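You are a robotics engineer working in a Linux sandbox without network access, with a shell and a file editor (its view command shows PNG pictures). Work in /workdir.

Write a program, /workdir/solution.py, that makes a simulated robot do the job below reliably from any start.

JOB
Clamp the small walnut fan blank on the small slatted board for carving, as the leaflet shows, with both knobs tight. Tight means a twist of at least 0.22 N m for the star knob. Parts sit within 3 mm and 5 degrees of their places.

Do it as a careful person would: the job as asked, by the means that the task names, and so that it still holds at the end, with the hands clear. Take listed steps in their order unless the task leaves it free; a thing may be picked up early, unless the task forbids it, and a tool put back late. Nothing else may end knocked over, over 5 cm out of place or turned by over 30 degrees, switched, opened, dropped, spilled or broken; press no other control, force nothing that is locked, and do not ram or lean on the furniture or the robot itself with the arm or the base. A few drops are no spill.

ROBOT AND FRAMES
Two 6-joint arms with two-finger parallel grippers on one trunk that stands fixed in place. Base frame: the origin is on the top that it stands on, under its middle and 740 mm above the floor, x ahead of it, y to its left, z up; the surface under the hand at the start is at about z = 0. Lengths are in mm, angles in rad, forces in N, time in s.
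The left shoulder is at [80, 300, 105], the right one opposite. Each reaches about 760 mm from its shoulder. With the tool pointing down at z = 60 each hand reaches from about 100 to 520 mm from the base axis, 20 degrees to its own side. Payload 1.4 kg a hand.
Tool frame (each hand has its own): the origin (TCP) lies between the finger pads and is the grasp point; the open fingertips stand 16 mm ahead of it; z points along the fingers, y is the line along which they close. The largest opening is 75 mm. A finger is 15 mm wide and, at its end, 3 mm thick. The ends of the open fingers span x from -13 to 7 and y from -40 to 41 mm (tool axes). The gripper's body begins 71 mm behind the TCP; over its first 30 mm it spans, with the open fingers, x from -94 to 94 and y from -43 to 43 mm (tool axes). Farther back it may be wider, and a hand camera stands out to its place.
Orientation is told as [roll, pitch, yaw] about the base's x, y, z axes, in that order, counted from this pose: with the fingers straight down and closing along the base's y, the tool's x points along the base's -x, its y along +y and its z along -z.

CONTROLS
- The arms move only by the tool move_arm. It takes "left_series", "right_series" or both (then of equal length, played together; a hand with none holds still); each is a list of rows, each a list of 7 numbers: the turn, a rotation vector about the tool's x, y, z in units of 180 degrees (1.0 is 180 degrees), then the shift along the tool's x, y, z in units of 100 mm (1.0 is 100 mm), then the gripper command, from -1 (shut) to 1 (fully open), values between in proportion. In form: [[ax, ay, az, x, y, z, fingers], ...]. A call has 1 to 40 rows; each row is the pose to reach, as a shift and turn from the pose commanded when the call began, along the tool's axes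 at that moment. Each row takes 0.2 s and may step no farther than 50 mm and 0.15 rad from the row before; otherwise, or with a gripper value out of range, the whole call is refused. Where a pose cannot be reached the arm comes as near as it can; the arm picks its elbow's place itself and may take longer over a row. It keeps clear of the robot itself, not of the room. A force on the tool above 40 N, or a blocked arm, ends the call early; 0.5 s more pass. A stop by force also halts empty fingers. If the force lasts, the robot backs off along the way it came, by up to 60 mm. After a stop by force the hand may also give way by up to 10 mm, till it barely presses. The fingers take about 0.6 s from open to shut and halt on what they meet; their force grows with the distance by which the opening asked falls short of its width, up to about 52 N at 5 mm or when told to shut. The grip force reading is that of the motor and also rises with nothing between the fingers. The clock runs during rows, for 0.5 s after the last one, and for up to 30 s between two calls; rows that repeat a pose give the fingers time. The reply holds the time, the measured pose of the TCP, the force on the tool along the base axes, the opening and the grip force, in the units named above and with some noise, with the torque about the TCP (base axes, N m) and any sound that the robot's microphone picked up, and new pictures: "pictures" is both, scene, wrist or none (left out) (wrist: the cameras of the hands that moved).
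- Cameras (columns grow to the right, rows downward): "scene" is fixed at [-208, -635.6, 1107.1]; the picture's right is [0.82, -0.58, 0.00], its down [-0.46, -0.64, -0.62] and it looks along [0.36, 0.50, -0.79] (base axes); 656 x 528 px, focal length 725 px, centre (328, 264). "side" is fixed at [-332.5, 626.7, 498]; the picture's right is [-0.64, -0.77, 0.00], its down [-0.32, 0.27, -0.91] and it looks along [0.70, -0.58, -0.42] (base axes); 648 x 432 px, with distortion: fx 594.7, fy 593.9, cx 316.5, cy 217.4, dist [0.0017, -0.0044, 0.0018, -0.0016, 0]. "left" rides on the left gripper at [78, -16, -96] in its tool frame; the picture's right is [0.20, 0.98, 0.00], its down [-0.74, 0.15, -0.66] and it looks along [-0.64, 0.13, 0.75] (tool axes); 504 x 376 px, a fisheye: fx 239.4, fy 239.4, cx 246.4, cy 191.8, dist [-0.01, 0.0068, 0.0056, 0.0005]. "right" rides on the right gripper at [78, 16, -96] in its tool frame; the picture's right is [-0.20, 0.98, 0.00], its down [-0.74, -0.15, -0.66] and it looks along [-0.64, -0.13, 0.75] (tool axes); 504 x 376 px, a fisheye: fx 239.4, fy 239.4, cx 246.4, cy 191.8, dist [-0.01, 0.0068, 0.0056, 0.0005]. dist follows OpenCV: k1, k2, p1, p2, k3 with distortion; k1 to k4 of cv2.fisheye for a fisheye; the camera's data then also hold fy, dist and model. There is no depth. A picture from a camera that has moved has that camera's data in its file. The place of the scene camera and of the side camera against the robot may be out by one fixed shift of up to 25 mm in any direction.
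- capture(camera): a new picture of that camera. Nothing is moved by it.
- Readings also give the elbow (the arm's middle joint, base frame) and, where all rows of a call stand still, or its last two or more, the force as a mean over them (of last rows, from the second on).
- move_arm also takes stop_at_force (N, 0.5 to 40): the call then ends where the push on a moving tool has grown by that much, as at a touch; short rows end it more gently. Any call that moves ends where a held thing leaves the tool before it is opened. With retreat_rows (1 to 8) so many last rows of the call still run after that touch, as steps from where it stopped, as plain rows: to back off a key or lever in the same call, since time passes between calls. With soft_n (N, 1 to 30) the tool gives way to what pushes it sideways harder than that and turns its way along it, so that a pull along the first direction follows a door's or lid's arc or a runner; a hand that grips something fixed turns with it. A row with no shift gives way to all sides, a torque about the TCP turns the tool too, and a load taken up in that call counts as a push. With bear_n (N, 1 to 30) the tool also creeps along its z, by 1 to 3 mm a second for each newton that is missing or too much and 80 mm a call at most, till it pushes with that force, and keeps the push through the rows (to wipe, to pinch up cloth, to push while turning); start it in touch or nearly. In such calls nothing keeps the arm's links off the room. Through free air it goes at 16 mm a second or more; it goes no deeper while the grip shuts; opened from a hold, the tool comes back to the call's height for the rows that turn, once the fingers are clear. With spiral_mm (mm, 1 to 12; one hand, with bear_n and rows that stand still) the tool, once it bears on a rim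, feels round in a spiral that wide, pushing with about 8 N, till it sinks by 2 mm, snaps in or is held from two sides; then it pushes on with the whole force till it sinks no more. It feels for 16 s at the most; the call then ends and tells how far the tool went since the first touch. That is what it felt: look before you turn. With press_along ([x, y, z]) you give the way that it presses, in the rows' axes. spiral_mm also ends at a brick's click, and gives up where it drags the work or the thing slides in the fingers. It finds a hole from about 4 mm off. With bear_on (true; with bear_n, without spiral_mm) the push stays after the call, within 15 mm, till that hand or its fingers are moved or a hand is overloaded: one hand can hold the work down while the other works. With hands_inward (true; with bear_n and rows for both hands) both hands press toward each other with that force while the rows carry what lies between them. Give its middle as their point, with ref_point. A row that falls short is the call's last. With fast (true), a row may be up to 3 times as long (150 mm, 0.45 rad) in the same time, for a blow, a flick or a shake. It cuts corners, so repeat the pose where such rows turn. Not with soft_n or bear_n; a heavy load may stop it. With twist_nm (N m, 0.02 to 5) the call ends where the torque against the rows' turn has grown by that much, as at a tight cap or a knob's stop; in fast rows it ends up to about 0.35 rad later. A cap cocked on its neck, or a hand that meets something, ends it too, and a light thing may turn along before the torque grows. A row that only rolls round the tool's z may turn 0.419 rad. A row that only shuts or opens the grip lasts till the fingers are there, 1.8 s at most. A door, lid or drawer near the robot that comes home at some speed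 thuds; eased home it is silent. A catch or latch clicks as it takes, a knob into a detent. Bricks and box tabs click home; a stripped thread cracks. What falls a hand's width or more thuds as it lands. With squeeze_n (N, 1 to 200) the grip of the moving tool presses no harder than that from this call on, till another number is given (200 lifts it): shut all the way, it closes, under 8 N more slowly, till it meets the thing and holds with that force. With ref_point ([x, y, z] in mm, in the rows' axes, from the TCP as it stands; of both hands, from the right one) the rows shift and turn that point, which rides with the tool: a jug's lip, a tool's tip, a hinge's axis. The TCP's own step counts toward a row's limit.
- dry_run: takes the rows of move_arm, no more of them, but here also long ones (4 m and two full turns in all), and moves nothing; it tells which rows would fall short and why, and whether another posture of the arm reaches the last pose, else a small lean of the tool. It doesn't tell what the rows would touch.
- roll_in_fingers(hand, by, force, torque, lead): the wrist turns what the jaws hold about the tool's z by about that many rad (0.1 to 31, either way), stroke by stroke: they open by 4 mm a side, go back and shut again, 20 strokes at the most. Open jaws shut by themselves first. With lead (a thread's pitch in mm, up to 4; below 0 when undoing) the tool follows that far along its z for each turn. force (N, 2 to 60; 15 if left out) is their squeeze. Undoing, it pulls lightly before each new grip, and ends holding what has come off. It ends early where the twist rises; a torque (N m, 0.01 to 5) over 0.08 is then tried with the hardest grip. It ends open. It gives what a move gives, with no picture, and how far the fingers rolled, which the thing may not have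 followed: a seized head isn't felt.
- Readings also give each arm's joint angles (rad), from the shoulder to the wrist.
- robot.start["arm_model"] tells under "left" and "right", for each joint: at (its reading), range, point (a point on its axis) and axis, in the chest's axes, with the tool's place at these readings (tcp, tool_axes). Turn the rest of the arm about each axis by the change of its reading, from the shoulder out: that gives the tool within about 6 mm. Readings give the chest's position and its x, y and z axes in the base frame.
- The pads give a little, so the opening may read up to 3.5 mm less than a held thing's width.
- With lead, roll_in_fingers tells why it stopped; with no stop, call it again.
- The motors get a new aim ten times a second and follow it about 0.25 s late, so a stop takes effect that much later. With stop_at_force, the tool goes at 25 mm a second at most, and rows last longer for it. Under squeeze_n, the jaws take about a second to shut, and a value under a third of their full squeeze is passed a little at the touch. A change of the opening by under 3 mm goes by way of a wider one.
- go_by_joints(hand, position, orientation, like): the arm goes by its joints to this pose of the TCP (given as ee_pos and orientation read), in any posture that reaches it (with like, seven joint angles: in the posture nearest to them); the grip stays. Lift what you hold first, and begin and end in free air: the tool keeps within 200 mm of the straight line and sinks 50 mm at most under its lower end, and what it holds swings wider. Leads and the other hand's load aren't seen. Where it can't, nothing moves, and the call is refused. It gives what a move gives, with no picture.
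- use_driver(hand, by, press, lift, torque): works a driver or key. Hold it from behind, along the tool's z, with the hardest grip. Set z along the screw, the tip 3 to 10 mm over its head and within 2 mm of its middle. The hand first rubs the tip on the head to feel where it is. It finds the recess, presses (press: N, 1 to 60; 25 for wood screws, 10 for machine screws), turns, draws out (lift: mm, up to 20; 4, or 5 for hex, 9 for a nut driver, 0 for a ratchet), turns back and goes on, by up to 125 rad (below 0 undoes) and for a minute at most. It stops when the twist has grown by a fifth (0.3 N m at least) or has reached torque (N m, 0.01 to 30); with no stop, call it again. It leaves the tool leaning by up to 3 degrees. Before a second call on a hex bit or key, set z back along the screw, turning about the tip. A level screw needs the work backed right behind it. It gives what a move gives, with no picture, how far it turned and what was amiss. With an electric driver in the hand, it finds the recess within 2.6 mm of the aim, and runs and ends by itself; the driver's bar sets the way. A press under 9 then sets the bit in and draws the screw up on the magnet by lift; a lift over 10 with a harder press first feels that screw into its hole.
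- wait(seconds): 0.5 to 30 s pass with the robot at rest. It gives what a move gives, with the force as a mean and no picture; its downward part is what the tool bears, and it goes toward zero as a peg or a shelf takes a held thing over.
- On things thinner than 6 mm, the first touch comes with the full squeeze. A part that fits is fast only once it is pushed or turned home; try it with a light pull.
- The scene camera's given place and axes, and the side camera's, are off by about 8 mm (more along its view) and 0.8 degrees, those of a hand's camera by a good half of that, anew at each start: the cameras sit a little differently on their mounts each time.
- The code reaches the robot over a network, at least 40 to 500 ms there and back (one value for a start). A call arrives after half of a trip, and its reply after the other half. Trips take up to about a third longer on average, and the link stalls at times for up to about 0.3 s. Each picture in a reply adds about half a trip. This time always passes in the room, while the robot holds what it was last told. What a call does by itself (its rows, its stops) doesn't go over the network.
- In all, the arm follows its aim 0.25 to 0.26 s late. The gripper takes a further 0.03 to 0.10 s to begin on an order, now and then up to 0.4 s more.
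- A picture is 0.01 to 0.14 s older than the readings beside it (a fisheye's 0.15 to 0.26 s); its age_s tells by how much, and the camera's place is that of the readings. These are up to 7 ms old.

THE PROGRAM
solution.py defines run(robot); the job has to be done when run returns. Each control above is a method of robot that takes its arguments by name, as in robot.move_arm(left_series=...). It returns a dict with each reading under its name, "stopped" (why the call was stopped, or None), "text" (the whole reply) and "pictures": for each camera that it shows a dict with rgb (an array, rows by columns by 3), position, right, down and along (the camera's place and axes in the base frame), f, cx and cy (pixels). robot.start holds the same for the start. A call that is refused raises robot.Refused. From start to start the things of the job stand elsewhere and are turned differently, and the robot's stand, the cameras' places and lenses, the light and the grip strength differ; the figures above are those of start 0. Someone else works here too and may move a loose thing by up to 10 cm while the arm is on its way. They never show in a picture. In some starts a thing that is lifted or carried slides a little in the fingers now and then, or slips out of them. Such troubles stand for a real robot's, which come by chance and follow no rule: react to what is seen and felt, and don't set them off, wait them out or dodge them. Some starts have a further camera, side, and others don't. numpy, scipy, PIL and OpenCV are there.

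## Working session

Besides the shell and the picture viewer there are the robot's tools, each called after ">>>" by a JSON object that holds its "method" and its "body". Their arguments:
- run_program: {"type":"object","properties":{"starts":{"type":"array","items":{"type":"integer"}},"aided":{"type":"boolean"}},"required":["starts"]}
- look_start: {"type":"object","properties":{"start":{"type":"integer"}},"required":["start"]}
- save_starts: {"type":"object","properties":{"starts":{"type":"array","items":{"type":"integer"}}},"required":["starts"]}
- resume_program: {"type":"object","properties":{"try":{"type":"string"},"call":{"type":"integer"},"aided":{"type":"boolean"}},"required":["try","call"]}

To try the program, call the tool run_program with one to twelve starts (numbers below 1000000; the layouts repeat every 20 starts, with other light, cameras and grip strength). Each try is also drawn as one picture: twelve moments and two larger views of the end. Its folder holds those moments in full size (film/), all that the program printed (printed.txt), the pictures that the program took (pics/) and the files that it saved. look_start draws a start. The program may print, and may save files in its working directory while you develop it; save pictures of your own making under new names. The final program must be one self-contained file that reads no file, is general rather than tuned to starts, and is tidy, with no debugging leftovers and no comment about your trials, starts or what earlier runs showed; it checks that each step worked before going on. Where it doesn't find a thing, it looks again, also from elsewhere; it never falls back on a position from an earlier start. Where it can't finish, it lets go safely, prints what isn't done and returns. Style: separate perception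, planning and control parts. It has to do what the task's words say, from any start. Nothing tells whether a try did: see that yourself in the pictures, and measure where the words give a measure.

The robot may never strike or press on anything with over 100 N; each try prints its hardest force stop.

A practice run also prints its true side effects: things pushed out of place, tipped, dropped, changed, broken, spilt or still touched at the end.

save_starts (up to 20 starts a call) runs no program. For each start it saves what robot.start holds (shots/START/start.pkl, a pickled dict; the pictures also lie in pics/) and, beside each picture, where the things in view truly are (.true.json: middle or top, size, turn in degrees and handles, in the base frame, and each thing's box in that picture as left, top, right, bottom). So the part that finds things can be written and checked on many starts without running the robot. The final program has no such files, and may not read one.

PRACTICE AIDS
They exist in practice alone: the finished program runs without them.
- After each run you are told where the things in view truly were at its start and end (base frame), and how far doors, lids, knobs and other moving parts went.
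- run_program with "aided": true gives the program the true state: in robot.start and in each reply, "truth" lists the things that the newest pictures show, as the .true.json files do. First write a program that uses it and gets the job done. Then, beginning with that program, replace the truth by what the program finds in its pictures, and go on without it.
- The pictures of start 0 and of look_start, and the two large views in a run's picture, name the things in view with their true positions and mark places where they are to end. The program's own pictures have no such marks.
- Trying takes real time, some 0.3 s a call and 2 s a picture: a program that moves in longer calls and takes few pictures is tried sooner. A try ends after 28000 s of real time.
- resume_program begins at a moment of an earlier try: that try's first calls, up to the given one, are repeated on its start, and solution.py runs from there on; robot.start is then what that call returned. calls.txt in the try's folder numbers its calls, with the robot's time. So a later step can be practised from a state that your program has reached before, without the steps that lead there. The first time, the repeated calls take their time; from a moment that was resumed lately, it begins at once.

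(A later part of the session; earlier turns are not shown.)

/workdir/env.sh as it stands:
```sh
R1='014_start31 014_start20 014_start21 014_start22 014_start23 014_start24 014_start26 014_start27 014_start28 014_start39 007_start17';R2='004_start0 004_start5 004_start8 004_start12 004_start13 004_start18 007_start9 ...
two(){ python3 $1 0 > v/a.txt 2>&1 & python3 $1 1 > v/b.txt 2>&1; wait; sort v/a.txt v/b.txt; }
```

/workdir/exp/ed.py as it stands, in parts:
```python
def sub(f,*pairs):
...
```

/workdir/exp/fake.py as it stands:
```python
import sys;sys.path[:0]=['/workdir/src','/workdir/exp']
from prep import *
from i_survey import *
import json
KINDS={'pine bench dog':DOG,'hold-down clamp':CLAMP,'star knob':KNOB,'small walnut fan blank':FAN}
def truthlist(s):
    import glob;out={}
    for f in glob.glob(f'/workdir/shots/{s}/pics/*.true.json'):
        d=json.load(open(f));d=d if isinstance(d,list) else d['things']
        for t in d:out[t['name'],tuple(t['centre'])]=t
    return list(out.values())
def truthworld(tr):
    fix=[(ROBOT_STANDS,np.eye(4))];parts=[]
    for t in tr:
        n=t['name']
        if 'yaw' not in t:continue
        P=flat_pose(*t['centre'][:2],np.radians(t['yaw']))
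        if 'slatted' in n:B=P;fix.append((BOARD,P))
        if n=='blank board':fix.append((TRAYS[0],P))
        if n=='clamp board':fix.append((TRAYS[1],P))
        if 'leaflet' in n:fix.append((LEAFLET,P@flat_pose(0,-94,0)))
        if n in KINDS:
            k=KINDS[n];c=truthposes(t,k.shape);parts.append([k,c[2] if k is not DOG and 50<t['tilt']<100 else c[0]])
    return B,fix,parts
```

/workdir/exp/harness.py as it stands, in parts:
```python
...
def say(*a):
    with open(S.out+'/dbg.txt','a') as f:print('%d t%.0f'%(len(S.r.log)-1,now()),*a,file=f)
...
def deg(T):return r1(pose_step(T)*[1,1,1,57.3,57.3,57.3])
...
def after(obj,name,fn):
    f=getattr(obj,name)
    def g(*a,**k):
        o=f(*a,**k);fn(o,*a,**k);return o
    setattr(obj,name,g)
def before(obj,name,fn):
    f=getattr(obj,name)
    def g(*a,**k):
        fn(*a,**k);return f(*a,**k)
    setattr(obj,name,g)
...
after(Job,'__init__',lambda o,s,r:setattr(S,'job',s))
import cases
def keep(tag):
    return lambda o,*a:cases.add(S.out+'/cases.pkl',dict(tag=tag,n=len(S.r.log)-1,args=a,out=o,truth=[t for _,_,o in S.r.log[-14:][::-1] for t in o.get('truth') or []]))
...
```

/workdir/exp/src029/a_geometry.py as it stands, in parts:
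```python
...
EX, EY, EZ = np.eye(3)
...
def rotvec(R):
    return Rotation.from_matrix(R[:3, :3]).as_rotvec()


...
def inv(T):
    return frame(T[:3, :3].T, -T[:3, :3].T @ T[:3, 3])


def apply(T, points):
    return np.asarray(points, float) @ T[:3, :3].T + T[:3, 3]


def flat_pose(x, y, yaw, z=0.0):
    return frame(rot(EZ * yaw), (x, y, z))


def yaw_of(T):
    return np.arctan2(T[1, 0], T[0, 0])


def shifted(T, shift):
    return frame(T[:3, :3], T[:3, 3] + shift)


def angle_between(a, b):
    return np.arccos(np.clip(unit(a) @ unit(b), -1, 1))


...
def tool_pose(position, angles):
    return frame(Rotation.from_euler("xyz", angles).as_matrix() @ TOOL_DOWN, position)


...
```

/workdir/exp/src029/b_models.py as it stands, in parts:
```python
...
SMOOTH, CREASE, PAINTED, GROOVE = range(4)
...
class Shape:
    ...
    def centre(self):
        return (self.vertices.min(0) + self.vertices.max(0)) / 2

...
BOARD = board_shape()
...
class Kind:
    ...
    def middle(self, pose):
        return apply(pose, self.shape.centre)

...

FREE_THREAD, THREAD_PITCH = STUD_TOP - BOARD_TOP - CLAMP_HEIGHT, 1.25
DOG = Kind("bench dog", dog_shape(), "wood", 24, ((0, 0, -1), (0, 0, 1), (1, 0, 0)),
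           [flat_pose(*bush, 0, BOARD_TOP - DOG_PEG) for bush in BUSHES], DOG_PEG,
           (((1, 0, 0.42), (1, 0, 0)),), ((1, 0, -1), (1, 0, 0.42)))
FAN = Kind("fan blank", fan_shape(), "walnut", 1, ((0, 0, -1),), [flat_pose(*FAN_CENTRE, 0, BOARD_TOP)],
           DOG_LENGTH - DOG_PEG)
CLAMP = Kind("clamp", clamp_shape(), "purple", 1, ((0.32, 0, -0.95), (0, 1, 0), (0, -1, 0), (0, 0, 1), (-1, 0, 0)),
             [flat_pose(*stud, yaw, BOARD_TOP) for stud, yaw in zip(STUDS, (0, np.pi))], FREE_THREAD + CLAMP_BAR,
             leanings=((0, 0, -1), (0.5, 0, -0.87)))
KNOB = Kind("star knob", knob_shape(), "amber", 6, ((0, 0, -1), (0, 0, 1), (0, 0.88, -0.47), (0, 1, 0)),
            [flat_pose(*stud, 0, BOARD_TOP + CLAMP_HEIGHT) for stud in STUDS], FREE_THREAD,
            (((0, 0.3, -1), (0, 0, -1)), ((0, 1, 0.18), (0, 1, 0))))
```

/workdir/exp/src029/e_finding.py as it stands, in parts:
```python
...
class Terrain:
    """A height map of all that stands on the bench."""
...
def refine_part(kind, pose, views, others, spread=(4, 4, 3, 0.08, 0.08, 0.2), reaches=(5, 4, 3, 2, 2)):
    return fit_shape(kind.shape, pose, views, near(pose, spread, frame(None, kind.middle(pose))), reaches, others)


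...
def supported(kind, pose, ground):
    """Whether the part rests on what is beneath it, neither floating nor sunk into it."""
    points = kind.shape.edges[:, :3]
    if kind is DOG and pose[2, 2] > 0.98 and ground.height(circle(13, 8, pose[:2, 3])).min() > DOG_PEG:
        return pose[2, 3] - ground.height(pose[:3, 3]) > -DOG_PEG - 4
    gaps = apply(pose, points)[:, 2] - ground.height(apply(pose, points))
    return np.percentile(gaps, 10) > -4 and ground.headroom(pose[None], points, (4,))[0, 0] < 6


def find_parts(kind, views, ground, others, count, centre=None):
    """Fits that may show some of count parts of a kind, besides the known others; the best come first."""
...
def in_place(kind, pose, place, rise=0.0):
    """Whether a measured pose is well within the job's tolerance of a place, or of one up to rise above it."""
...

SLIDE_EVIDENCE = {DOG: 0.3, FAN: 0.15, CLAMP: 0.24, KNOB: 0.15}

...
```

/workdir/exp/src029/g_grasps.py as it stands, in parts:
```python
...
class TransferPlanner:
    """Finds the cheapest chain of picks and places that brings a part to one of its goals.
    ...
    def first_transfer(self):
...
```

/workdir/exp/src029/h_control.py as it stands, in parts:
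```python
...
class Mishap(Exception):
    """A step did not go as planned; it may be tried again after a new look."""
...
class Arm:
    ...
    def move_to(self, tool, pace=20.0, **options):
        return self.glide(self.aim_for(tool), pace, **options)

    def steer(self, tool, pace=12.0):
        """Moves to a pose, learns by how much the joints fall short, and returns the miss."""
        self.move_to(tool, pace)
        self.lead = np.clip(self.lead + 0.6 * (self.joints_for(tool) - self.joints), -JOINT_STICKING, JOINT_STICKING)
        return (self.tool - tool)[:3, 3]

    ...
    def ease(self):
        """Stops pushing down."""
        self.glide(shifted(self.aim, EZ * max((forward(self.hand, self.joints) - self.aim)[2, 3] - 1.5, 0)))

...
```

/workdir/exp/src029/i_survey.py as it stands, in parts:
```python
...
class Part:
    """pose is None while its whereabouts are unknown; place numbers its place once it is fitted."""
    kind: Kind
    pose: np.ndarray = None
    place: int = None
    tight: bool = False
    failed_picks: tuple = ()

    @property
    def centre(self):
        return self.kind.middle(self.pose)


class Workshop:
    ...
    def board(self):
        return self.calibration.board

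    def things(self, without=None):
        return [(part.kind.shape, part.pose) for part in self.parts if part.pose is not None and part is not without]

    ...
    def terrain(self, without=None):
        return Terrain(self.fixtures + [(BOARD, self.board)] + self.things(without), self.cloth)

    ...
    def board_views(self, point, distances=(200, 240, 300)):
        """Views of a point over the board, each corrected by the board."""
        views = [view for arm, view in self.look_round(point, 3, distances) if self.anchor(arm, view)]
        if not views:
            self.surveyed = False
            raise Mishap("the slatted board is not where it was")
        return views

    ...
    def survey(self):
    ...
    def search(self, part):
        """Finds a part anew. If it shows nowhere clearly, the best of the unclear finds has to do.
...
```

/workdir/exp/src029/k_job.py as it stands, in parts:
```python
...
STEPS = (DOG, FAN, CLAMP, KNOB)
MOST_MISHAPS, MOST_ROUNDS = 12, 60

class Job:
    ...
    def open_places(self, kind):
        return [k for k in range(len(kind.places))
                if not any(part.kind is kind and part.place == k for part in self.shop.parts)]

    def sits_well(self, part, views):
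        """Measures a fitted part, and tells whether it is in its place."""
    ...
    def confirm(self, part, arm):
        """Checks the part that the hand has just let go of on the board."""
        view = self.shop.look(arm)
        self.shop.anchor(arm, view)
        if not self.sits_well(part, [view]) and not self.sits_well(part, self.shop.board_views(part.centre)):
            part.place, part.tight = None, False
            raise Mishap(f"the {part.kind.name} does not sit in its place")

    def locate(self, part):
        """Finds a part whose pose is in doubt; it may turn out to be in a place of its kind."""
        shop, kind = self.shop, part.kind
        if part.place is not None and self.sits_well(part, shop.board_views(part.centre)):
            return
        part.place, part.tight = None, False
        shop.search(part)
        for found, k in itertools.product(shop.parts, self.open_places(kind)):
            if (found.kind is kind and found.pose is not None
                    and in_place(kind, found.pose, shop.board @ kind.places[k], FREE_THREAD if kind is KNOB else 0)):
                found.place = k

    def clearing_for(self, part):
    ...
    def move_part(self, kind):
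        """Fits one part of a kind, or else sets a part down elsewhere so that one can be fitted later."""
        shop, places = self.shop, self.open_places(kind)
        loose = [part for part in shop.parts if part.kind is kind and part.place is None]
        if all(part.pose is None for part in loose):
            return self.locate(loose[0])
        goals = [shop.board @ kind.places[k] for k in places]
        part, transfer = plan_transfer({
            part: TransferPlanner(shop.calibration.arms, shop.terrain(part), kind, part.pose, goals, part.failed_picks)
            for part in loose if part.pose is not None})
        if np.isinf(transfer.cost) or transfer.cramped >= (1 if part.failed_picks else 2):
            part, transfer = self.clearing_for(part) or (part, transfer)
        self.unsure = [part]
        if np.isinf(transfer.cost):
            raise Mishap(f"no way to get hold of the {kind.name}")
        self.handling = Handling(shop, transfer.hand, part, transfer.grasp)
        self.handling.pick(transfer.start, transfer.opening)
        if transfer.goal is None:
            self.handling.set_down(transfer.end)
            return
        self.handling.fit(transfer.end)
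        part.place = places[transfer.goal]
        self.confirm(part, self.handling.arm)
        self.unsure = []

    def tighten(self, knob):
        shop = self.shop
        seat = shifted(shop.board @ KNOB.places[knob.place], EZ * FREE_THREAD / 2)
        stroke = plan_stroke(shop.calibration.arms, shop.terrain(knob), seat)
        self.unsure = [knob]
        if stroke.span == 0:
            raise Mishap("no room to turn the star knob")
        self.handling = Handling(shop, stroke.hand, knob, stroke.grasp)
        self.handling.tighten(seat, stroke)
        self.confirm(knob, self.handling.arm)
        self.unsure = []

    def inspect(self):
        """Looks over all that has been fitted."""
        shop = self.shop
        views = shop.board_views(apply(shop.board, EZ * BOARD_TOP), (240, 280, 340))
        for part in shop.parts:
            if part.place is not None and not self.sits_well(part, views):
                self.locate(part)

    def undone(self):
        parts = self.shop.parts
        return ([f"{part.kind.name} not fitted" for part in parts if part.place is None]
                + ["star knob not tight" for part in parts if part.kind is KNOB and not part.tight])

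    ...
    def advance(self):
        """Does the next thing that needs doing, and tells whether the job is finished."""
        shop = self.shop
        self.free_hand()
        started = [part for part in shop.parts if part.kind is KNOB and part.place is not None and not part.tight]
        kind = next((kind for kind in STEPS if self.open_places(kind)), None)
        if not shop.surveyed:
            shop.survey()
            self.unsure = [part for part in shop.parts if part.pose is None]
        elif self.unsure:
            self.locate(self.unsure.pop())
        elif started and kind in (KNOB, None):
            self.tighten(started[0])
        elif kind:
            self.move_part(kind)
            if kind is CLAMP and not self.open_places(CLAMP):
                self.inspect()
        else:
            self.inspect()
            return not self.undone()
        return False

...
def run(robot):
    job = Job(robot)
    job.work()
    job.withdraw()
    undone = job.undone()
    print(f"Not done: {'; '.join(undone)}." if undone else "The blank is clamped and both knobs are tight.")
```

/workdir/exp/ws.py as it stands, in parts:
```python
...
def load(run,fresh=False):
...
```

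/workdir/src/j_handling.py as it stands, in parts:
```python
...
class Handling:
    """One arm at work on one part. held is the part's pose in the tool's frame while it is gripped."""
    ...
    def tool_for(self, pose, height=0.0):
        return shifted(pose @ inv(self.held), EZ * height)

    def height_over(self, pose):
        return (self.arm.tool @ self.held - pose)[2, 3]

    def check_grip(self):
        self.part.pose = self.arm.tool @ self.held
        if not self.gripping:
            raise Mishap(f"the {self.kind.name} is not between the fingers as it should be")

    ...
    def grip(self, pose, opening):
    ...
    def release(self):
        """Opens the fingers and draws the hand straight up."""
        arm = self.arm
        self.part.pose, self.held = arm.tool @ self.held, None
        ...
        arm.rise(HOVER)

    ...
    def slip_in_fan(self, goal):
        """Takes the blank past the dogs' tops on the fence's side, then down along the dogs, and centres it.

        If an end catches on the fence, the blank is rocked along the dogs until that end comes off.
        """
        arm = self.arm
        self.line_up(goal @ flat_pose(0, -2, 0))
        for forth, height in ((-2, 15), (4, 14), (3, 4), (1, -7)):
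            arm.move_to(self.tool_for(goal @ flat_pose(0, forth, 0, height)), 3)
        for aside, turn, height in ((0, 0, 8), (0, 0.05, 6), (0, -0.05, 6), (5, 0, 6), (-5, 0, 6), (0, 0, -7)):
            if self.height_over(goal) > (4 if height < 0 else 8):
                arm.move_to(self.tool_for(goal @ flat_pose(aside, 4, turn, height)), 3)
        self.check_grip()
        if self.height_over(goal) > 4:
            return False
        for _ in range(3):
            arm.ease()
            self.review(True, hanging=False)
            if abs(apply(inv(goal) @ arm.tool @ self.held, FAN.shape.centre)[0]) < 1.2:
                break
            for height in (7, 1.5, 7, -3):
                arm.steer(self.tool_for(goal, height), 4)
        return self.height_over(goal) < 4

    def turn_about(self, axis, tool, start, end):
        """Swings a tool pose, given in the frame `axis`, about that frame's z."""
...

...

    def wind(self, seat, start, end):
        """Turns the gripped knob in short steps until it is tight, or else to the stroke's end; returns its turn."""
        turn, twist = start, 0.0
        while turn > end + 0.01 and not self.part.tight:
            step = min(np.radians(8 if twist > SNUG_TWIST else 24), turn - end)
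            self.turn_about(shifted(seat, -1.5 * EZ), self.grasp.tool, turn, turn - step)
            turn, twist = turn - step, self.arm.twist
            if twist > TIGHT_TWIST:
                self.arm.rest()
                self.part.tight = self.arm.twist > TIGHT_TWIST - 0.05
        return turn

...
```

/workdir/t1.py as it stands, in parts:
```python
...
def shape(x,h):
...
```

View /workdir/v/m.png

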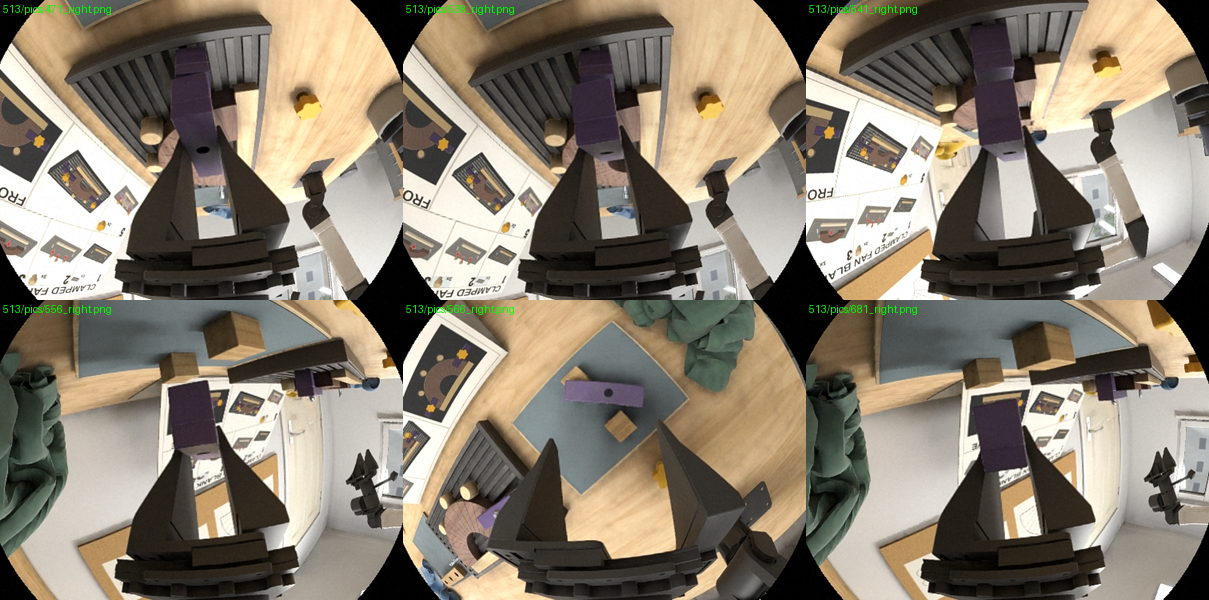

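```bash
cd /workdir && . ./env.sh && grep -n "in_place\|sits_well" src/*.py exp/harness.py; sed -n 1,54p exp/harness.py; cat t36.py; cat build.py
```

```text
src/e_finding.py:356:def in_place(kind, pose, place, rise=0.0):
src/k_job.py:20:    def sits_well(self, part, views):
src/k_job.py:25:        if fit.quality < 0.4 or not in_place(kind, fit.pose, place, FREE_THREAD if kind is KNOB and not part.tight else 0):
src/k_job.py:34:        if not self.sits_well(part, [view]) and not self.sits_well(part, self.shop.board_views(part.centre)):
src/k_job.py:41:        if part.place is not None and self.sits_well(part, shop.board_views(part.centre)):
src/k_job.py:47:                    and in_place(kind, found.pose, shop.board @ kind.places[k], FREE_THREAD if kind is KNOB else 0)):
src/k_job.py:102:            if part.place is not None and not self.sits_well(part, views):
exp/harness.py:40:after(k_job,'in_place',lambda o,k,p,pl,*a:say('   inplace',o,r1(apply(inv(pl)@p,k.shape.centre)-k.shape.centre),r1(np.degrees(rotvec(inv(pl)@p)))))
"runs src/k_job with logging to dbg.txt, overlays and log.pkl"
import sys,os,time;os.environ['OMP_NUM_THREADS']=os.environ['OPENBLAS_NUM_THREADS']='1'
sys.path[:0]=['/workdir/src','/workdir/exp']
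from fake import *
import k_job,j_handling,i_survey,e_finding,traceback
from k_job import *
from dev import Rec,Replay
cv2.setNumThreads(1)
class S:r=None;n=0;job=None;mute=False;out='.'
def now():
    return next(o['t'] for _,_,o in S.r.log[::-1] if 't' in o)
def say(*a):
    with open(S.out+'/dbg.txt','a') as f:print('%d t%.0f'%(len(S.r.log)-1,now()),*a,file=f)
def r1(x):return str(np.round(np.array(x,float),1).tolist()).replace(', ',' ')
def deg(T):return r1(pose_step(T)*[1,1,1,57.3,57.3,57.3])
def st(arm):
    r=arm.reply;h=arm.hand;return 'F%s w%.1f'%(r1(r[h+'_force']),arm.opening)
def extra(r):return [l for l in r['text'].split('\n') if not l.startswith(('t:','stops so far','left_','right_','chest','left j','right j'))]
def vs(k,pose):
    c=apply(pose,k.shape.centre);tr=next((o['truth'] for _,_,o in S.r.log[::-1] if o.get('truth')),[]);t=[t for t in tr if KINDS.get(t['name']) is k]
    s='%s T%d y%d'%(r1(c),np.degrees(np.arccos(np.clip(pose[2,2],-1,1))),np.degrees(yaw_of(pose)))
    if t:t=min(t,key=lambda t:np.linalg.norm(t['centre']-c));s+=' err%s T%d y%d'%(r1(c-t['centre']),t['tilt'],t['yaw'])
    return s
def pic(v,k,pose,tag):
    if not S.mute:cv2.imwrite(f'{S.out}/o{len(S.r.log)-1:03d}_{tag}.jpg',overlay(v,[(k.shape,pose),(BOARD,S.job.shop.board)],2)[...,::-1])
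def after(obj,name,fn):
    f=getattr(obj,name)
    def g(*a,**k):
        o=f(*a,**k);fn(o,*a,**k);return o
    setattr(obj,name,g)
def before(obj,name,fn):
    f=getattr(obj,name)
    def g(*a,**k):
        fn(*a,**k);return f(*a,**k)
    setattr(obj,name,g)
def fitlog(tag):
    def g(f,k,pose,views,*a):say(' ',tag,k.name,len(views),'q%.2f/%d'%(f.quality,f.support),'moved',r1(apply(f.pose,k.shape.centre)-apply(pose,k.shape.centre)),vs(k,f.pose));pic(views[-1],k,f.pose,tag)
    return g
after(j_handling,'refine_part',fitlog('sight'));after(k_job,'refine_part',fitlog('check'))
after(k_job,'in_place',lambda o,k,p,pl,*a:say('   inplace',o,r1(apply(inv(pl)@p,k.shape.centre)-k.shape.centre),r1(np.degrees(rotvec(inv(pl)@p)))))
after(j_handling,'find_in_hand',lambda o,k,v,h,s:(say('  inhand q%.2f/%d'%(o[0].quality,o[0].support),deg(inv(v.tool)@o[0].pose@inv(h)),vs(k,o[0].pose),'SLID'*o[1]),pic(v,k,o[0].pose,'hand')))
after(k_job,'plan_transfer',lambda o,p:say('PLAN',o[0].kind.name,o[1].hand,'goal',o[1].goal,'cost%.1f'%o[1].cost,'g',r1(o[1].grasp.tool[:3,3]),r1(o[1].grasp.tool[:3,2]),'w',o[1].grasp.width,o[1].opening,'from',vs(o[0].kind,o[1].start).split(' err')[0],'to',vs(o[0].kind,o[1].end).split(' err')[0]))
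after(k_job,'plan_stroke',lambda o,*a:say('STROKE',o.hand,round(np.degrees(o.span)),r1(o.grasp.tool[:3,3]),r1(o.grasp.tool[:3,2])))
(lambda *a:0)(e_finding,'identify',lambda f,k,p,*a:f and say('   ident',k.name,'q%.2f/%d'%(f.quality,f.support),vs(k,f.pose).split(' err')[0]))
after(Workshop,'anchor',lambda o,s,arm,v:say('   anchor',o,r1((arm.tool-inv(arm.trim)@arm.tool)[:3,3])))
after(Workshop,'survey',lambda o,s:say('SURVEY',r1(s.board[:2,3]),r1(np.degrees(yaw_of(s.board))),len(s.fixtures),[p.pose is not None and r1(p.centre) for p in s.parts]))
before(Workshop,'follow_board',lambda s:s.surveyed and say('BOARD MOVED',r1(s.board[:2,3]),r1(np.degrees(yaw_of(s.board)))))
after(Workshop,'search',lambda o,s,p:say('FOUND',p.kind.name,vs(p.kind,p.pose)))
before(Workshop,'sweep',lambda s,a:s.surveyed and say('ANYWHERE'))
after(i_survey,'find_parts',lambda o,k,V,g,ot,n,c=None:say('  finds',k.name,c is not None and r1(c),*['e%.2f %s'%(f.evidence,vs(k,f.pose).split(' y')[0]) for f in o[:4]]))
after(i_survey,'plan_detour',lambda o,*a:say('DETOUR',o is not None and len(o)))
after(Arm,'steer',lambda o,a,*x:say('    steer',r1(o)))
before(Handling,'close_in',lambda h,g:say('  SPIRAL',r1(g[:3,3])))
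after(Job,'clearing_for',lambda o,j,p:say('CLEARING',o and (o[0].kind.name,o[1].hand,vs(o[0].kind,o[1].end))))
"re-run find cases; prints evidence*100/error"
import sys;sys.path.insert(0,'exp')
from hc import *
import e_finding as EF
exec(sys.argv[1],vars(EF))
for r in sys.argv[2:]:
  out=[]
  for c in cases.load(r,'find'):
    k,V,g,o,cnt,*rest=c['args']
    if r=='016_start43' and c['n']>430 or r=='016_start40' and 527<=c['n']<=720:continue
    if c['n']<90:c['truth']=truthlist(int(r.split('start')[1])%20)
    F=find_parts(k,V,g,o,cnt,*rest[:1])
    def d(f):
        t=tru(c,k,f.pose);e=np.linalg.norm(k.middle(f.pose)-t['centre']) if t else 99
        return '%d'%(100*f.evidence)+('x' if e>25 else '/%.0f'%e+('T%d'%a if (a:=abs(err(c,k,f.pose)[3]))>3 else ''))
    out.append('%s%d:'%(k.name.split()[-1][0],c['n'])+','.join(map(d,F[:cnt+1])))
  print(r[9:],*out,flush=True)
"concatenates src/ into solution.py; 'dev' writes the harness stub instead"
import sys,glob,re
HEAD='''"""Clamps the small walnut fan blank on the small slatted board, as the leaflet shows.

The steps are: three bench dogs into the brass bushes, the blank between the dogs and the
fence, a clamp on each stud with its toe on the blank, and a star knob screwed tight on each
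clamp. All things are found with the hands' cameras, by fitting their shapes to the pictures.
"""

'''
if sys.argv[1:]==['dev']:
    open('/workdir/solution.py','w').write("import sys;sys.path.insert(0,'/workdir/exp')\nfrom harness import run\n")
else:
    out=[]
    for f in sorted(glob.glob('/workdir/src/?_*.py')):
        out.append(re.sub(r'^from ._\w+ import \*\n+','',open(f).read()).strip('\n'))
    open('/workdir/solution.py','w').write(HEAD+'\n\n\n'.join(out)+'\n')
import runpy,dis,builtins,types
runpy.run_path('/workdir/solution.py')['run']
# undefined global names
src='\n'.join(re.sub(r'^from ._\w+ import \*\n+','',open(f).read()) for f in sorted(glob.glob('/workdir/src/?_*.py')))
code=compile(src,'all','exec');m=types.ModuleType('all_');sys.modules['all_']=m;exec(code,vars(m))
def walk(c):
    for i in dis.get_instructions(c):
        if i.opname=='LOAD_GLOBAL' and i.argval not in vars(m) and not hasattr(builtins,i.argval):print('UNDEFINED',i.argval,c.co_name)
    for k in c.co_consts:
        if isinstance(k,types.CodeType):walk(k)
walk(code);print('built ok')
```

```bash
cd /workdir && python3 - <<'EOF'
import glob,re,numpy as np
np.set_printoptions(precision=1,suppress=True,linewidth=160)
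D={}
for f in glob.glob('runs/0[12][1678]_*/dbg.txt'):
    L=open(f).read().split('\n');g=None
    for a,b in zip(L,L[1:]):
        if 'PLAN clamp' in a:g=re.search(r' g \[(\S+)',a)[1]
        if ' check ' in a and 'inplace' in b:
            m=re.search(r'check (.*?) (\d) q',a);v=[float(x) for s in re.findall(r'\[(.*?)\]',b) for x in s.split()]
            D.setdefault((m[1],min(int(m[2]),2)),[]).append(v)
            if 'False' in b or (m[1]=='clamp' and abs(v[5])>2.2 and m[2]=='1'):print(f[5:-8],m[1],m[2],b.split('inplace')[1],'grasp x',g)
for k,v in sorted(D.items()):
    v=np.array(v);print(k,len(v),'sd',v.std(0),'max',np.abs(v).max(0))
EOF
```

```text
018_start58 clamp 1  False [-1.9 -0.1 5.2] [-0.1 -0.5 0.1] grasp x -1.6
016_start44 bench dog 1  False [-0.6 0.2 -6.3] [0.3 0.2 1.9] grasp x None
021_start112 fan blank 1  False [3.1 -0.5 1.0] [0.1 -0.2 0.2] grasp x None
021_start112 fan blank 3  False [3.5 -0.3 0.5] [0.2 0.1 -0.1] grasp x None
021_start112 clamp 3  False [-3.1 -0.2 -2.7] [1.0 -0.2 -0.6] grasp x -1.6
018_start56 clamp 3  False [1.4 -1.5 2.6] [-1.7 1.4 -0.7] grasp x -14.4
028_start323 clamp 1  False [-4.1 -0.6 -1.4] [0.3 0.2 0.5] grasp x -6.1
021_start108 fan blank 2  False [0.3 2.8 -1.9] [-0.0 -0.7 0.2] grasp x -0.7
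016_start42 clamp 1  True [-0.2 -1.0 0.6] [-0.3 -0.6 -2.4] grasp x -3.1
016_start42 clamp 1  True [2.1 -0.2 -0.9] [0.2 -0.4 -2.9] grasp x -15.6
016_start42 clamp 2  False [0.5 1.4 -0.8] [0.9 -0.8 -3.5] grasp x -15.6
016_start40 bench dog 1  False [-1.3 -0.3 -4.5] [0.2 0.6 0.5] grasp x None
016_start40 clamp 1  False [1.8 -1.1 1.8] [-0.0 -1.2 -0.1] grasp x -15.0
017_start63 clamp 1  False [-0.7 21.8 -1.9] [4.1 0.1 -3.5] grasp x -6.1
017_start63 clamp 3  False [1.1 24.6 -0.4] [0.7 0.2 -2.8] grasp x -6.1
('bench dog', 1) 116 sd [ 0.7  0.6  1.2  0.5  0.4 99.2] max [  1.6   1.3   6.3   1.7   1.7 179.3]
('bench dog', 2) 224 sd [ 0.6  0.6  0.6  1.4  1.4 99. ] max [  2.1   2.    2.1   5.4   4.9 179.9]
('clamp', 1) 76 sd [1.1 2.6 0.8 0.6 0.4 0.7] max [ 4.1 21.8  5.2  4.1  1.2  3.5]
('clamp', 2) 155 sd [0.8 2.1 0.8 0.9 0.7 0.8] max [ 3.1 24.6  2.7  3.4  3.5  3.5]
('fan blank', 1) 38 sd [0.8 0.7 0.3 0.2 0.3 0.3] max [3.1 2.1 1.3 0.5 0.7 1. ]
('fan blank', 2) 76 sd [0.9 0.7 0.6 0.3 0.3 0.4] max [3.5 2.8 1.9 1.3 0.9 1.1]
('star knob', 1) 148 sd [ 0.5  0.6  3.3  0.4  0.4 79.9] max [  1.5   2.    8.    1.1   1.2 178.8]
('star knob', 2) 74 sd [ 0.5  0.3  0.6  0.7  0.9 88. ] max [  1.4   1.3   2.2   2.2   2.2 178.8]
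```

```bash
cd /workdir && . ./env.sh && cat > t62.py <<'EOF'
import sys;sys.path.insert(0,'exp')
from ws import *
import glob
for f in sorted(glob.glob('runs/0[12][1678]_*/dbg.txt'))[int(sys.argv[1])::2]:
    L=open(f).read().split('\n');g=None;ev=[]
    for a,b in zip(L,L[1:]):
        if 'PLAN clamp' in a:g=float(re.search(r' g \[(\S+)',a)[1])
        if ' check clamp 1' in a and 'inplace' in b and abs(g)>11:
            v=[float(x) for s in re.findall(r'\[(.*?)\]',b) for x in s.split()];ev.append((int(a.split()[0]),g,v[5]))
    if not ev or not os.path.exists(f[:-7]+'log.pkl'):continue
    G=pickle.load(open(f[:-7]+'log.pkl','rb'))
    for n,g,yaw in ev:
        h=G[n][1]['camera'];T=[tool_pose(o[h+'_ee_pos'],o[h+'_orientation']) for _,_,o in G[n-7:n-1]]
        y=T[0][:3,1]
        print(f[5:-8],'g%6.1f yaw%5.1f'%(g,yaw),'lateral: entry,down,ease,open,rise',np.round([(t-T[0])[:3,3]@y for t in T[1:]],1),'turn',np.round([np.degrees(rotvec(t@inv(T[0]))[2]) for t in T[2:5]],1))
EOF
two t62.py
```

```text
016_start40 g -15.0 yaw -0.1 lateral: entry,down,ease,open,rise [ 1.9  1.5  0.7  0.8 -0.5] turn [0.3 0.2 0. ]
016_start41 g -13.0 yaw -0.4 lateral: entry,down,ease,open,rise [ 0.2 -0.3 -0.1 -0.1  2.8] turn [-0.3 -0.3 -0.3]
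016_start42 g -15.6 yaw -2.9 lateral: entry,down,ease,open,rise [ 0.8  1.7  1.4  1.1 -1.5] turn [0.2 0.1 0.1]
016_start44 g -15.0 yaw -0.4 lateral: entry,down,ease,open,rise [-0.1 -0.  -0.3  0.3 -2. ] turn [-0.2 -0.3 -0.4]
016_start46 g -14.4 yaw -0.1 lateral: entry,down,ease,open,rise [1.4 1.8 1.5 1.5 0.4] turn [0.  0.  0.1]
016_start47 g -12.3 yaw -0.4 lateral: entry,down,ease,open,rise [-0.8 -1.5 -1.  -1.5  0.4] turn [0.1 0.2 0.2]
016_start47 g -13.7 yaw -0.0 lateral: entry,down,ease,open,rise [-0.7 -0.4 -0.7 -0.6 -1.2] turn [0.3 0.1 0.2]
016_start48 g -13.0 yaw -0.0 lateral: entry,down,ease,open,rise [-0.2 -0.4 -0.1  0.2  1.5] turn [-0.1 -0.1 -0.1]
017_start49 g -13.7 yaw -0.0 lateral: entry,down,ease,open,rise [0.9 0.9 0.7 0.7 0.7] turn [0.3 0.3 0.3]
017_start49 g -25.4 yaw  0.3 lateral: entry,down,ease,open,rise [-0.7  0.1  0.2  0.1  1.6] turn [-0.1 -0.1  0.1]
017_start50 g -11.4 yaw -0.9 lateral: entry,down,ease,open,rise [0.5 1.4 1.4 1.1 0.5] turn [-0.1 -0.1 -0.2]
017_start50 g -13.7 yaw -0.0 lateral: entry,down,ease,open,rise [ 0.8  0.7  0.6  0.7 -0.3] turn [-0.2 -0.2 -0.2]
017_start51 g -13.7 yaw  0.4 lateral: entry,down,ease,open,rise [-0.1 -1.  -1.  -1.2  0. ] turn [-0.  -0.  -0.1]
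017_start60 g -15.0 yaw  0.6 lateral: entry,down,ease,open,rise [ 0.1  0.1 -0.1 -0.2 -1.4] turn [0.3 0.3 0.4]
017_start63 g -13.7 yaw  0.1 lateral: entry,down,ease,open,rise [ 1.7  2.2  2.2  1.9 -0.8] turn [-0.1 -0.2 -0.1]
017_start63 g -25.6 yaw  0.2 lateral: entry,down,ease,open,rise [-0.4  0.  -0.4  0.   1.2] turn [-0.1 -0.1 -0.1]
018_start54 g -28.6 yaw -1.0 lateral: entry,down,ease,open,rise [ 1.6  1.6  1.5  1.1 -1.5] turn [-0.3 -0.2 -0.2]
018_start55 g -25.0 yaw -0.1 lateral: entry,down,ease,open,rise [-0.4 -0.7 -0.7 -0.7  0.7] turn [-0.1 -0.1 -0.1]
018_start56 g -14.4 yaw -0.1 lateral: entry,down,ease,open,rise [1.8 1.3 1.9 1.8 1.6] turn [0.1 0.  0. ]
018_start56 g -16.1 yaw -0.9 lateral: entry,down,ease,open,rise [ 0.7  0.7  0.6  0.9 -0.5] turn [0.1 0.1 0.1]
018_start57 g -13.0 yaw -0.2 lateral: entry,down,ease,open,rise [ 0.1 -0.1 -0.3  0.5  1.3] turn [0.1 0.1 0.1]
018_start57 g -14.4 yaw  0.1 lateral: entry,down,ease,open,rise [ 0.1 -0.8 -0.7 -1.  -2.2] turn [0.2 0.3 0. ]
018_start58 g -21.0 yaw -0.3 lateral: entry,down,ease,open,rise [-0.1  0.3  0.3  0.1  0.2] turn [ 0.   0.  -0.1]
018_start59 g -13.7 yaw -0.4 lateral: entry,down,ease,open,rise [-0.6  0.4  1.6  1.1  1.4] turn [ 0.  -0.1  0.1]
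018_start62 g -18.8 yaw -0.1 lateral: entry,down,ease,open,rise [ 0.9  1.9  1.5  1.4 -0.2] turn [0.4 0.4 0.5]
021_start102 g -19.9 yaw -0.3 lateral: entry,down,ease,open,rise [ 1.2  2.9  1.8  1.8 -0.4] turn [0.6 0.5 0.5]
021_start119 g -13.7 yaw -0.3 lateral: entry,down,ease,open,rise [1.3 1.3 1.4 1.4 1.4] turn [-0.3 -0.3 -0.3]
021_start123 g -13.7 yaw -0.3 lateral: entry,down,ease,open,rise [ 0.4  0.6  0.1  0.4 -3.4] turn [-0.2 -0.3 -0.4]
028_start111 g -13.7 yaw -0.0 lateral: entry,down,ease,open,rise [-2.8 -3.7 -3.6 -3.6  0.8] turn [0.2 0.1 0.1]
028_start111 g -13.7 yaw -0.9 lateral: entry,down,ease,open,rise [-0.3 -0.8 -0.6 -1.   0.3] turn [-0.  -0.1 -0. ]
028_start323 g -13.7 yaw  0.1 lateral: entry,down,ease,open,rise [ 2.7  2.3  2.2  2.3 -1.5] turn [ 0.  -0.1 -0. ]
028_start341 g -13.7 yaw -0.1 lateral: entry,down,ease,open,rise [-0.6 -0.7 -0.4 -0.4  0.7] turn [-0.1 -0.1 -0.1]
028_start341 g -14.4 yaw -0.4 lateral: entry,down,ease,open,rise [0.7 0.1 0.8 0.3 0.5] turn [-0.  0. -0.]
028_start362 g -16.1 yaw -0.5 lateral: entry,down,ease,open,rise [ 0.5  2.1  0.9  0.7 -0.5] turn [0.5 0.4 0.5]
028_start386 g -28.4 yaw  0.1 lateral: entry,down,ease,open,rise [ 1.1  1.3  1.1  1.6 -0.4] turn [ 0.1 -0.  -0.1]
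028_start389 g -13.7 yaw -0.9 lateral: entry,down,ease,open,rise [-1.  -0.4 -0.3 -1.1 -0.7] turn [ 0.   0.  -0.1]
028_start389 g -25.4 yaw  0.1 lateral: entry,down,ease,open,rise [-0.8 -0.7 -0.8 -0.9 -0.9] turn [-0.2 -0.1 -0.1]
028_start394 g -13.0 yaw -0.6 lateral: entry,down,ease,open,rise [-0.7 -0.5 -0.4 -0.4  0.4] turn [0.1 0.  0. ]
```

```bash
cd /workdir && . ./env.sh && PYTHONPATH=exp python3 - <<'EOF'
from ed import sub
import re
s=open('src/e_finding.py').read()
a=s.index('def in_place(');b=s.index('SLIDE_EVIDENCE =')
s=s[:a]+'''def engaged(kind, pose, place, rise=0.0):
    """Whether a part is down on the fittings of a place, or up to rise above that; it may lie askew there."""
    offset, pivot = inv(place) @ pose, EZ * kind.shape.centre[2]
    shift = apply(offset, pivot) - pivot
    shift[2] -= np.clip(shift[2], 0, rise)
    level = angle_between(offset[:3, 2], EZ) < min(7 / kind.shape.radius, np.radians(9))
    return level and np.linalg.norm(shift / [5, 5, 4]) < 1


def skew(kind, pose, place):
    """The share of the job's tolerance that an engaged part takes up by its play in the place."""
    offset = inv(place) @ pose
    turn = abs(yaw_of(offset)) if kind.folds == 1 else 0
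    slide = abs(kind.middle(offset)[0]) if kind is FAN else 0
    return max(turn / TURN_TOLERANCE, slide / SHIFT_TOLERANCE)


'''+s[b:]
open('src/e_finding.py','w').write(s)
sub('src/b_models.py','FREE_THREAD, THREAD_PITCH =','SHIFT_TOLERANCE, TURN_TOLERANCE = 3.0, np.radians(5)\nFREE_THREAD, THREAD_PITCH =')
sub('src/e_finding.py','''    points = kind.shape.edges[:, :3]
    if kind is DOG and pose''','''    points = kind.shape.edges[kind.shape.edges[:, 15] != PAINTED, :3]
    if kind is DOG and pose''')
sub('src/j_handling.py','''            for height in (7, 1.5, 7, -3):
                arm.steer(self.tool_for(goal, height), 4)
        return self.height_over(goal) < 4
''','''            self.centre_fan(goal)
        return self.height_over(goal) < 4

    def centre_fan(self, goal):
        """Lifts and lowers the blank in its pocket, which lets the sticking joints find their aim."""
        for height in (7, 1.5, 7, -3):
            self.arm.steer(self.tool_for(goal, height), 4)
''','''    def wind(self, seat, start, end):''','''    def straighten(self, goal):
        """Sets right a gripped part that lies askew in its place, without taking it out, and lets it go."""
        self.turn_about(shifted(goal, 3 * EZ), inv(self.held), yaw_of(inv(goal) @ self.part.pose), 0)
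        if self.kind is FAN:
            self.centre_fan(goal)
        self.arm.move_to(self.tool_for(goal, -4), 4)
        self.check_grip()
        self.arm.ease()
        self.release()

    def wind(self, seat, start, end):''')
sub('src/i_survey.py','''    tight: bool = False
''','''    tight: bool = False
    nudges: int = 0
''')
sub('src/k_job.py','MOST_MISHAPS, MOST_ROUNDS = 12, 60','MOST_MISHAPS, MOST_ROUNDS, MOST_NUDGES = 12, 60, 3',
'''    def sits_well(self, part, views):
        """Measures a fitted part, and tells whether it is in its place."""
        kind, place = part.kind, self.shop.board @ part.kind.places[part.place]
        spread = (2, 2, 0.7, 0.01, 0.01, 0.1) if len(views) == 1 else (3, 3, 3, 0.05, 0.05, 0.1)
        fit = refine_part(kind, part.pose, views, self.shop.things(part), spread)
        if fit.quality < 0.4 or not in_place(kind, fit.pose, place, FREE_THREAD if kind is KNOB and not part.tight else 0):
            return False
''','''    def place_of(self, part):
        return self.shop.board @ part.kind.places[part.place]

    def askew(self, share):
        """The fitted parts that are out by more than a share of the tolerance."""
        return [part for part in self.shop.parts
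                if part.place is not None and skew(part.kind, part.pose, self.place_of(part)) > share]

    def sits(self, part, views):
        """Measures a fitted part, and tells whether it is down in its place."""
        kind, rise = part.kind, FREE_THREAD if part.kind is KNOB and not part.tight else 0
        spread = (2, 2, 0.7, 0.01, 0.01, 0.1) if len(views) == 1 else (3, 3, 3, 0.05, 0.05, 0.1)
        fit = refine_part(kind, part.pose, views, self.shop.things(part), spread)
        if fit.quality < 0.4 or not engaged(kind, fit.pose, self.place_of(part), rise):
            return False
''','''        """Checks the part that the hand has just let go of on the board."""''','''        """Checks the part that the hand has just let go of on the board, and all that the knobs are to hold down."""''',
'''        if not self.sits_well(part, [view]) and not self.sits_well(part, self.shop.board_views(part.centre)):
            part.place, part.tight = None, False
            raise Mishap(f"the {part.kind.name} does not sit in its place")
''','''        if not self.sits(part, [view]) and not self.sits(part, self.shop.board_views(part.centre)):
            part.place, part.tight = None, False
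            raise Mishap(f"the {part.kind.name} does not sit in its place")
        self.unsure = []
        if part.kind is not KNOB and not self.open_places(CLAMP):
            self.inspect()

    def note_places(self):
        """Counts as fitted those parts that have been found in a place of their kind."""
        for part in self.shop.parts:
            rise = FREE_THREAD if part.kind is KNOB else 0
            for k in self.open_places(part.kind):
                if part.pose is not None and engaged(part.kind, part.pose, self.shop.board @ part.kind.places[k], rise):
                    part.place = k
''','''        shop, kind = self.shop, part.kind
        if part.place is not None and self.sits_well(part, shop.board_views(part.centre)):
            return
        part.place, part.tight = None, False
        shop.search(part)
        for found, k in itertools.product(shop.parts, self.open_places(kind)):
            if (found.kind is kind and found.pose is not None
                    and in_place(kind, found.pose, shop.board @ kind.places[k], FREE_THREAD if kind is KNOB else 0)):
                found.place = k
''','''        if part.place is None or not self.sits(part, self.shop.board_views(part.centre)):
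            part.place, part.tight = None, False
            self.shop.search(part)
            self.note_places()
''','''        part.place = places[transfer.goal]
        self.confirm(part, self.handling.arm)
        self.unsure = []
''','''        part.place = places[transfer.goal]
        self.confirm(part, self.handling.arm)

    def straighten(self, part):
        shop, goals = self.shop, [self.place_of(part)]
        transfer = TransferPlanner(shop.calibration.arms, shop.terrain(part), part.kind, part.pose, goals).first_transfer()
        self.unsure, part.nudges = [part], part.nudges + 1
        if np.isinf(transfer.cost):
            raise Mishap(f"no way to straighten the {part.kind.name}")
        self.handling = Handling(shop, transfer.hand, part, transfer.grasp)
        self.handling.grip(transfer.start, transfer.opening)
        self.handling.straighten(self.place_of(part))
        self.confirm(part, self.handling.arm)
''','''shifted(shop.board @ KNOB.places[knob.place], EZ * FREE_THREAD / 2)''','''shifted(self.place_of(knob), EZ * FREE_THREAD / 2)''',
'''        self.confirm(knob, self.handling.arm)
        self.unsure = []
''','''        self.confirm(knob, self.handling.arm)
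''','not self.sits_well(part, views)','not self.sits(part, views)',
'''        kind = next((kind for kind in STEPS''','''        crooked = [part for part in self.askew(0.65) if part.nudges < MOST_NUDGES]
        kind = next((kind for kind in STEPS''',
'''            shop.survey()
''','''            shop.survey()
            self.note_places()
''','''        elif started and kind in''','''        elif crooked and not any(part.tight for part in shop.parts):
            self.straighten(crooked[0])
        elif started and kind in''','''            if kind is CLAMP and not self.open_places(CLAMP):
                self.inspect()
''','','''    undone = job.undone()
''','''    undone = job.undone() + [f"{part.kind.name} not straight" for part in job.askew(1.0)]
''')
sub('exp/harness.py',"after(k_job,'in_place',","after(k_job,'engaged',","import cases\n","before(Job,'straighten',lambda j,p:say('STRAIGHTEN',p.kind.name,deg(inv(j.place_of(p))@p.pose)))\nimport cases\n")
EOF
python3 build.py dev; cat exp/hc.py
cat > t63.py <<'EOF'
"can find_parts find fitted parts (place unknown)? uses multi-view check cases"
import sys;sys.path.insert(0,'exp')
from hc import *
import glob,os
runs=[p.split('/')[1] for p in sorted(glob.glob('runs/02[18]*/cases.pkl'))]
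for r in runs[int(sys.argv[1])::2]:
    out=[];C=[c for c in cases.load(r,'check') if len(c['args'][2])>1]
    m=re.search(r'SURVEY \[(\S+) (\S+)\] (\S+)',open(f'runs/{r}/dbg.txt').read());B=flat_pose(float(m[1]),float(m[2]),np.radians(float(m[3])))
    ns=[c['n'] for c in C];n0=next((n for n in ns if ns.count(n)>=6),None)
    for c in C:
        k,pose,V,o=c['args'][:4]
        if c['n']!=n0 and not (k is KNOB and c['n']==ns[-1]):continue
        F=find_parts(k,V,Terrain([(BOARD,B),*o]),o,1,k.middle(pose))
        ok=[f for f in F if engaged(k,f.pose,c['out'].pose) and (k.folds>1 or abs(yaw_of(inv(f.pose)@pose))<.1)]
        out.append(k.name.split()[-1][0]+('%d'%(100*ok[0].evidence) if ok else '--')+('' if not F or ok and F[0] is ok[0] else '(x%d)'%(100*F[0].evidence)))
    print(r,*out,flush=True)
EOF
time two t63.py
```

```text
built ok
from fake import *
import cases,glob
cv2.setNumThreads(1)
def tru(c,k,pose):
    m=apply(pose,k.shape.centre);T=[t for t in c['truth'] if KINDS.get(t['name']) is k]
    return min(T,key=lambda t:np.linalg.norm(t['centre']-m)) if T else None
def handcases(pre='016'):
    f=f'/workdir/v/hand_{pre}.pkl'
    if not os.path.exists(f):
        out=[]
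        for r in sorted(glob.glob(f'/workdir/runs/{pre}*')):
            r=r.split('/')[-1];L=pickle.load(open(f'/workdir/runs/{r}/log.pkl','rb'))
            for c in cases.load(r,'sight','hand'):
                if c['tag']=='sight':first=None;continue
                if first is None:first=c['args'][2]
                c['first']=first;c['truth']=L[c['n']][2]['truth'];out.append(c)
        cases.add(f,out)
    return cases.U(open(f,'rb')).load()
def err(c,k,pose):
    t=tru(c,k,pose)
    if t is None:return np.zeros(4)
    return np.r_[apply(pose,k.shape.centre)-t['centre'],np.degrees(np.arccos(np.clip(pose[2,2],-1,1)))-t['tilt']]
def drop(v):
    for k in ('image','colour','free','grain'):vars(v).pop(k,None)
def edgepic(v,k,pose,others=(),masked=True,z=5,half=46,reach=3):
    line,_=visible_trace(v,k.shape,pose,others,masked);off,st=find_edges(v,line,reach)
    im=cv2.resize((255*(v.picture['rgb']/255)**.7).astype(np.uint8),None,fx=z,fy=z,interpolation=cv2.INTER_CUBIC)
    P=lambda p:tuple((((p+.5)*z-.5)*16).astype(int))
    for p,n,o,s in zip(line.pixels,line.normals,off,st):
        col=(0,255,0) if s>.6 else (0,200,255) if s>.25 else (255,0,0)
        cv2.circle(im,P(p),24,col,-1,cv2.LINE_8,4);cv2.line(im,P(p),P(p+n*o),col,1,cv2.LINE_8,4)
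    c=np.clip(v.project(apply(pose,k.shape.centre)),half,[504-half,376-half]);x,y=(c*z).astype(int);h=int(half*z)
    return np.ascontiguousarray(im[y-h:y+h,x-h:x+h])
      ^^
      ^^
    m=re.search(r'SURVEY \[(\S+) (\S+)\] (\S+)',open(f'runs/{r}/dbg.txt').read());B=flat_pose(float(m[1]),float(m[2]),np.radians(float(m[3])))
    m=re.search(r'SURVEY \[(\S+) (\S+)\] (\S+)',open(f'runs/{r}/dbg.txt').read());B=flat_pose(float(m[1]),float(m[2]),np.radians(float(m[3])))
  File "/workdir/t63.py", line 8, in <module>
  File "/workdir/t63.py", line 8, in <module>
NameError: name 're' is not defined. Did you mean: 'r'? Or did you forget to import 're'?
NameError: name 're' is not defined. Did you mean: 'r'? Or did you forget to import 're'?
Traceback (most recent call last):
Traceback (most recent call last):
real	0m0.840s
user	0m1.105s
sys	0m0.339s
```

```bash
cd /workdir && . ./env.sh && sed -i 's/import glob,os/import glob,os,re/' t63.py && time two t63.py
```

```text
021_start102 b-- d--(x27) d35 d--(x30) c--(x20) c39 k29 k--(x27)
021_start108 b57 d30 d--(x26) d--(x26) c31 c29 k39 k40
021_start112 b-- d--(x37) d31 d--(x37) c38 c-- k-- k49
021_start113 b52 d--(x31) d37 d--(x36) c40 c34 k52 k24
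021_start119 b-- d--(x31) d40 d--(x35) c20 c44 k53 k27
021_start120 b52 d--(x18) d34 d35 c27 c44 k48 k28
021_start123 b-- d--(x28) d--(x32) d41 c32 c47 k59 k34
028_start111 b52 d--(x28) d--(x29) d--(x32) c29 c41 k31 k46
028_start312 b-- d--(x30) d--(x31) d--(x30) c44 c-- k39 k54
028_start323 b50 d--(x33) d--(x34) d42 c37 c35 k52 k26
028_start341 b-- d36 d--(x33) d26 c--(x28) c--(x30) k--(x25) k--(x9)
028_start362 b-- d40 d--(x31) d--(x31) c--(x21) c45 k26 k55
028_start386 b-- d34 d37 d--(x32) c-- c33 k31 k--(x22)
028_start389 b55 d--(x31) d--(x34) d--(x29) c36 c39 k48 k--
028_start394 b-- d--(x29) d--(x34) d--(x34) c36 c38 k38 k29
real	3m47.918s
user	6m29.139s
sys	0m1.811s
```

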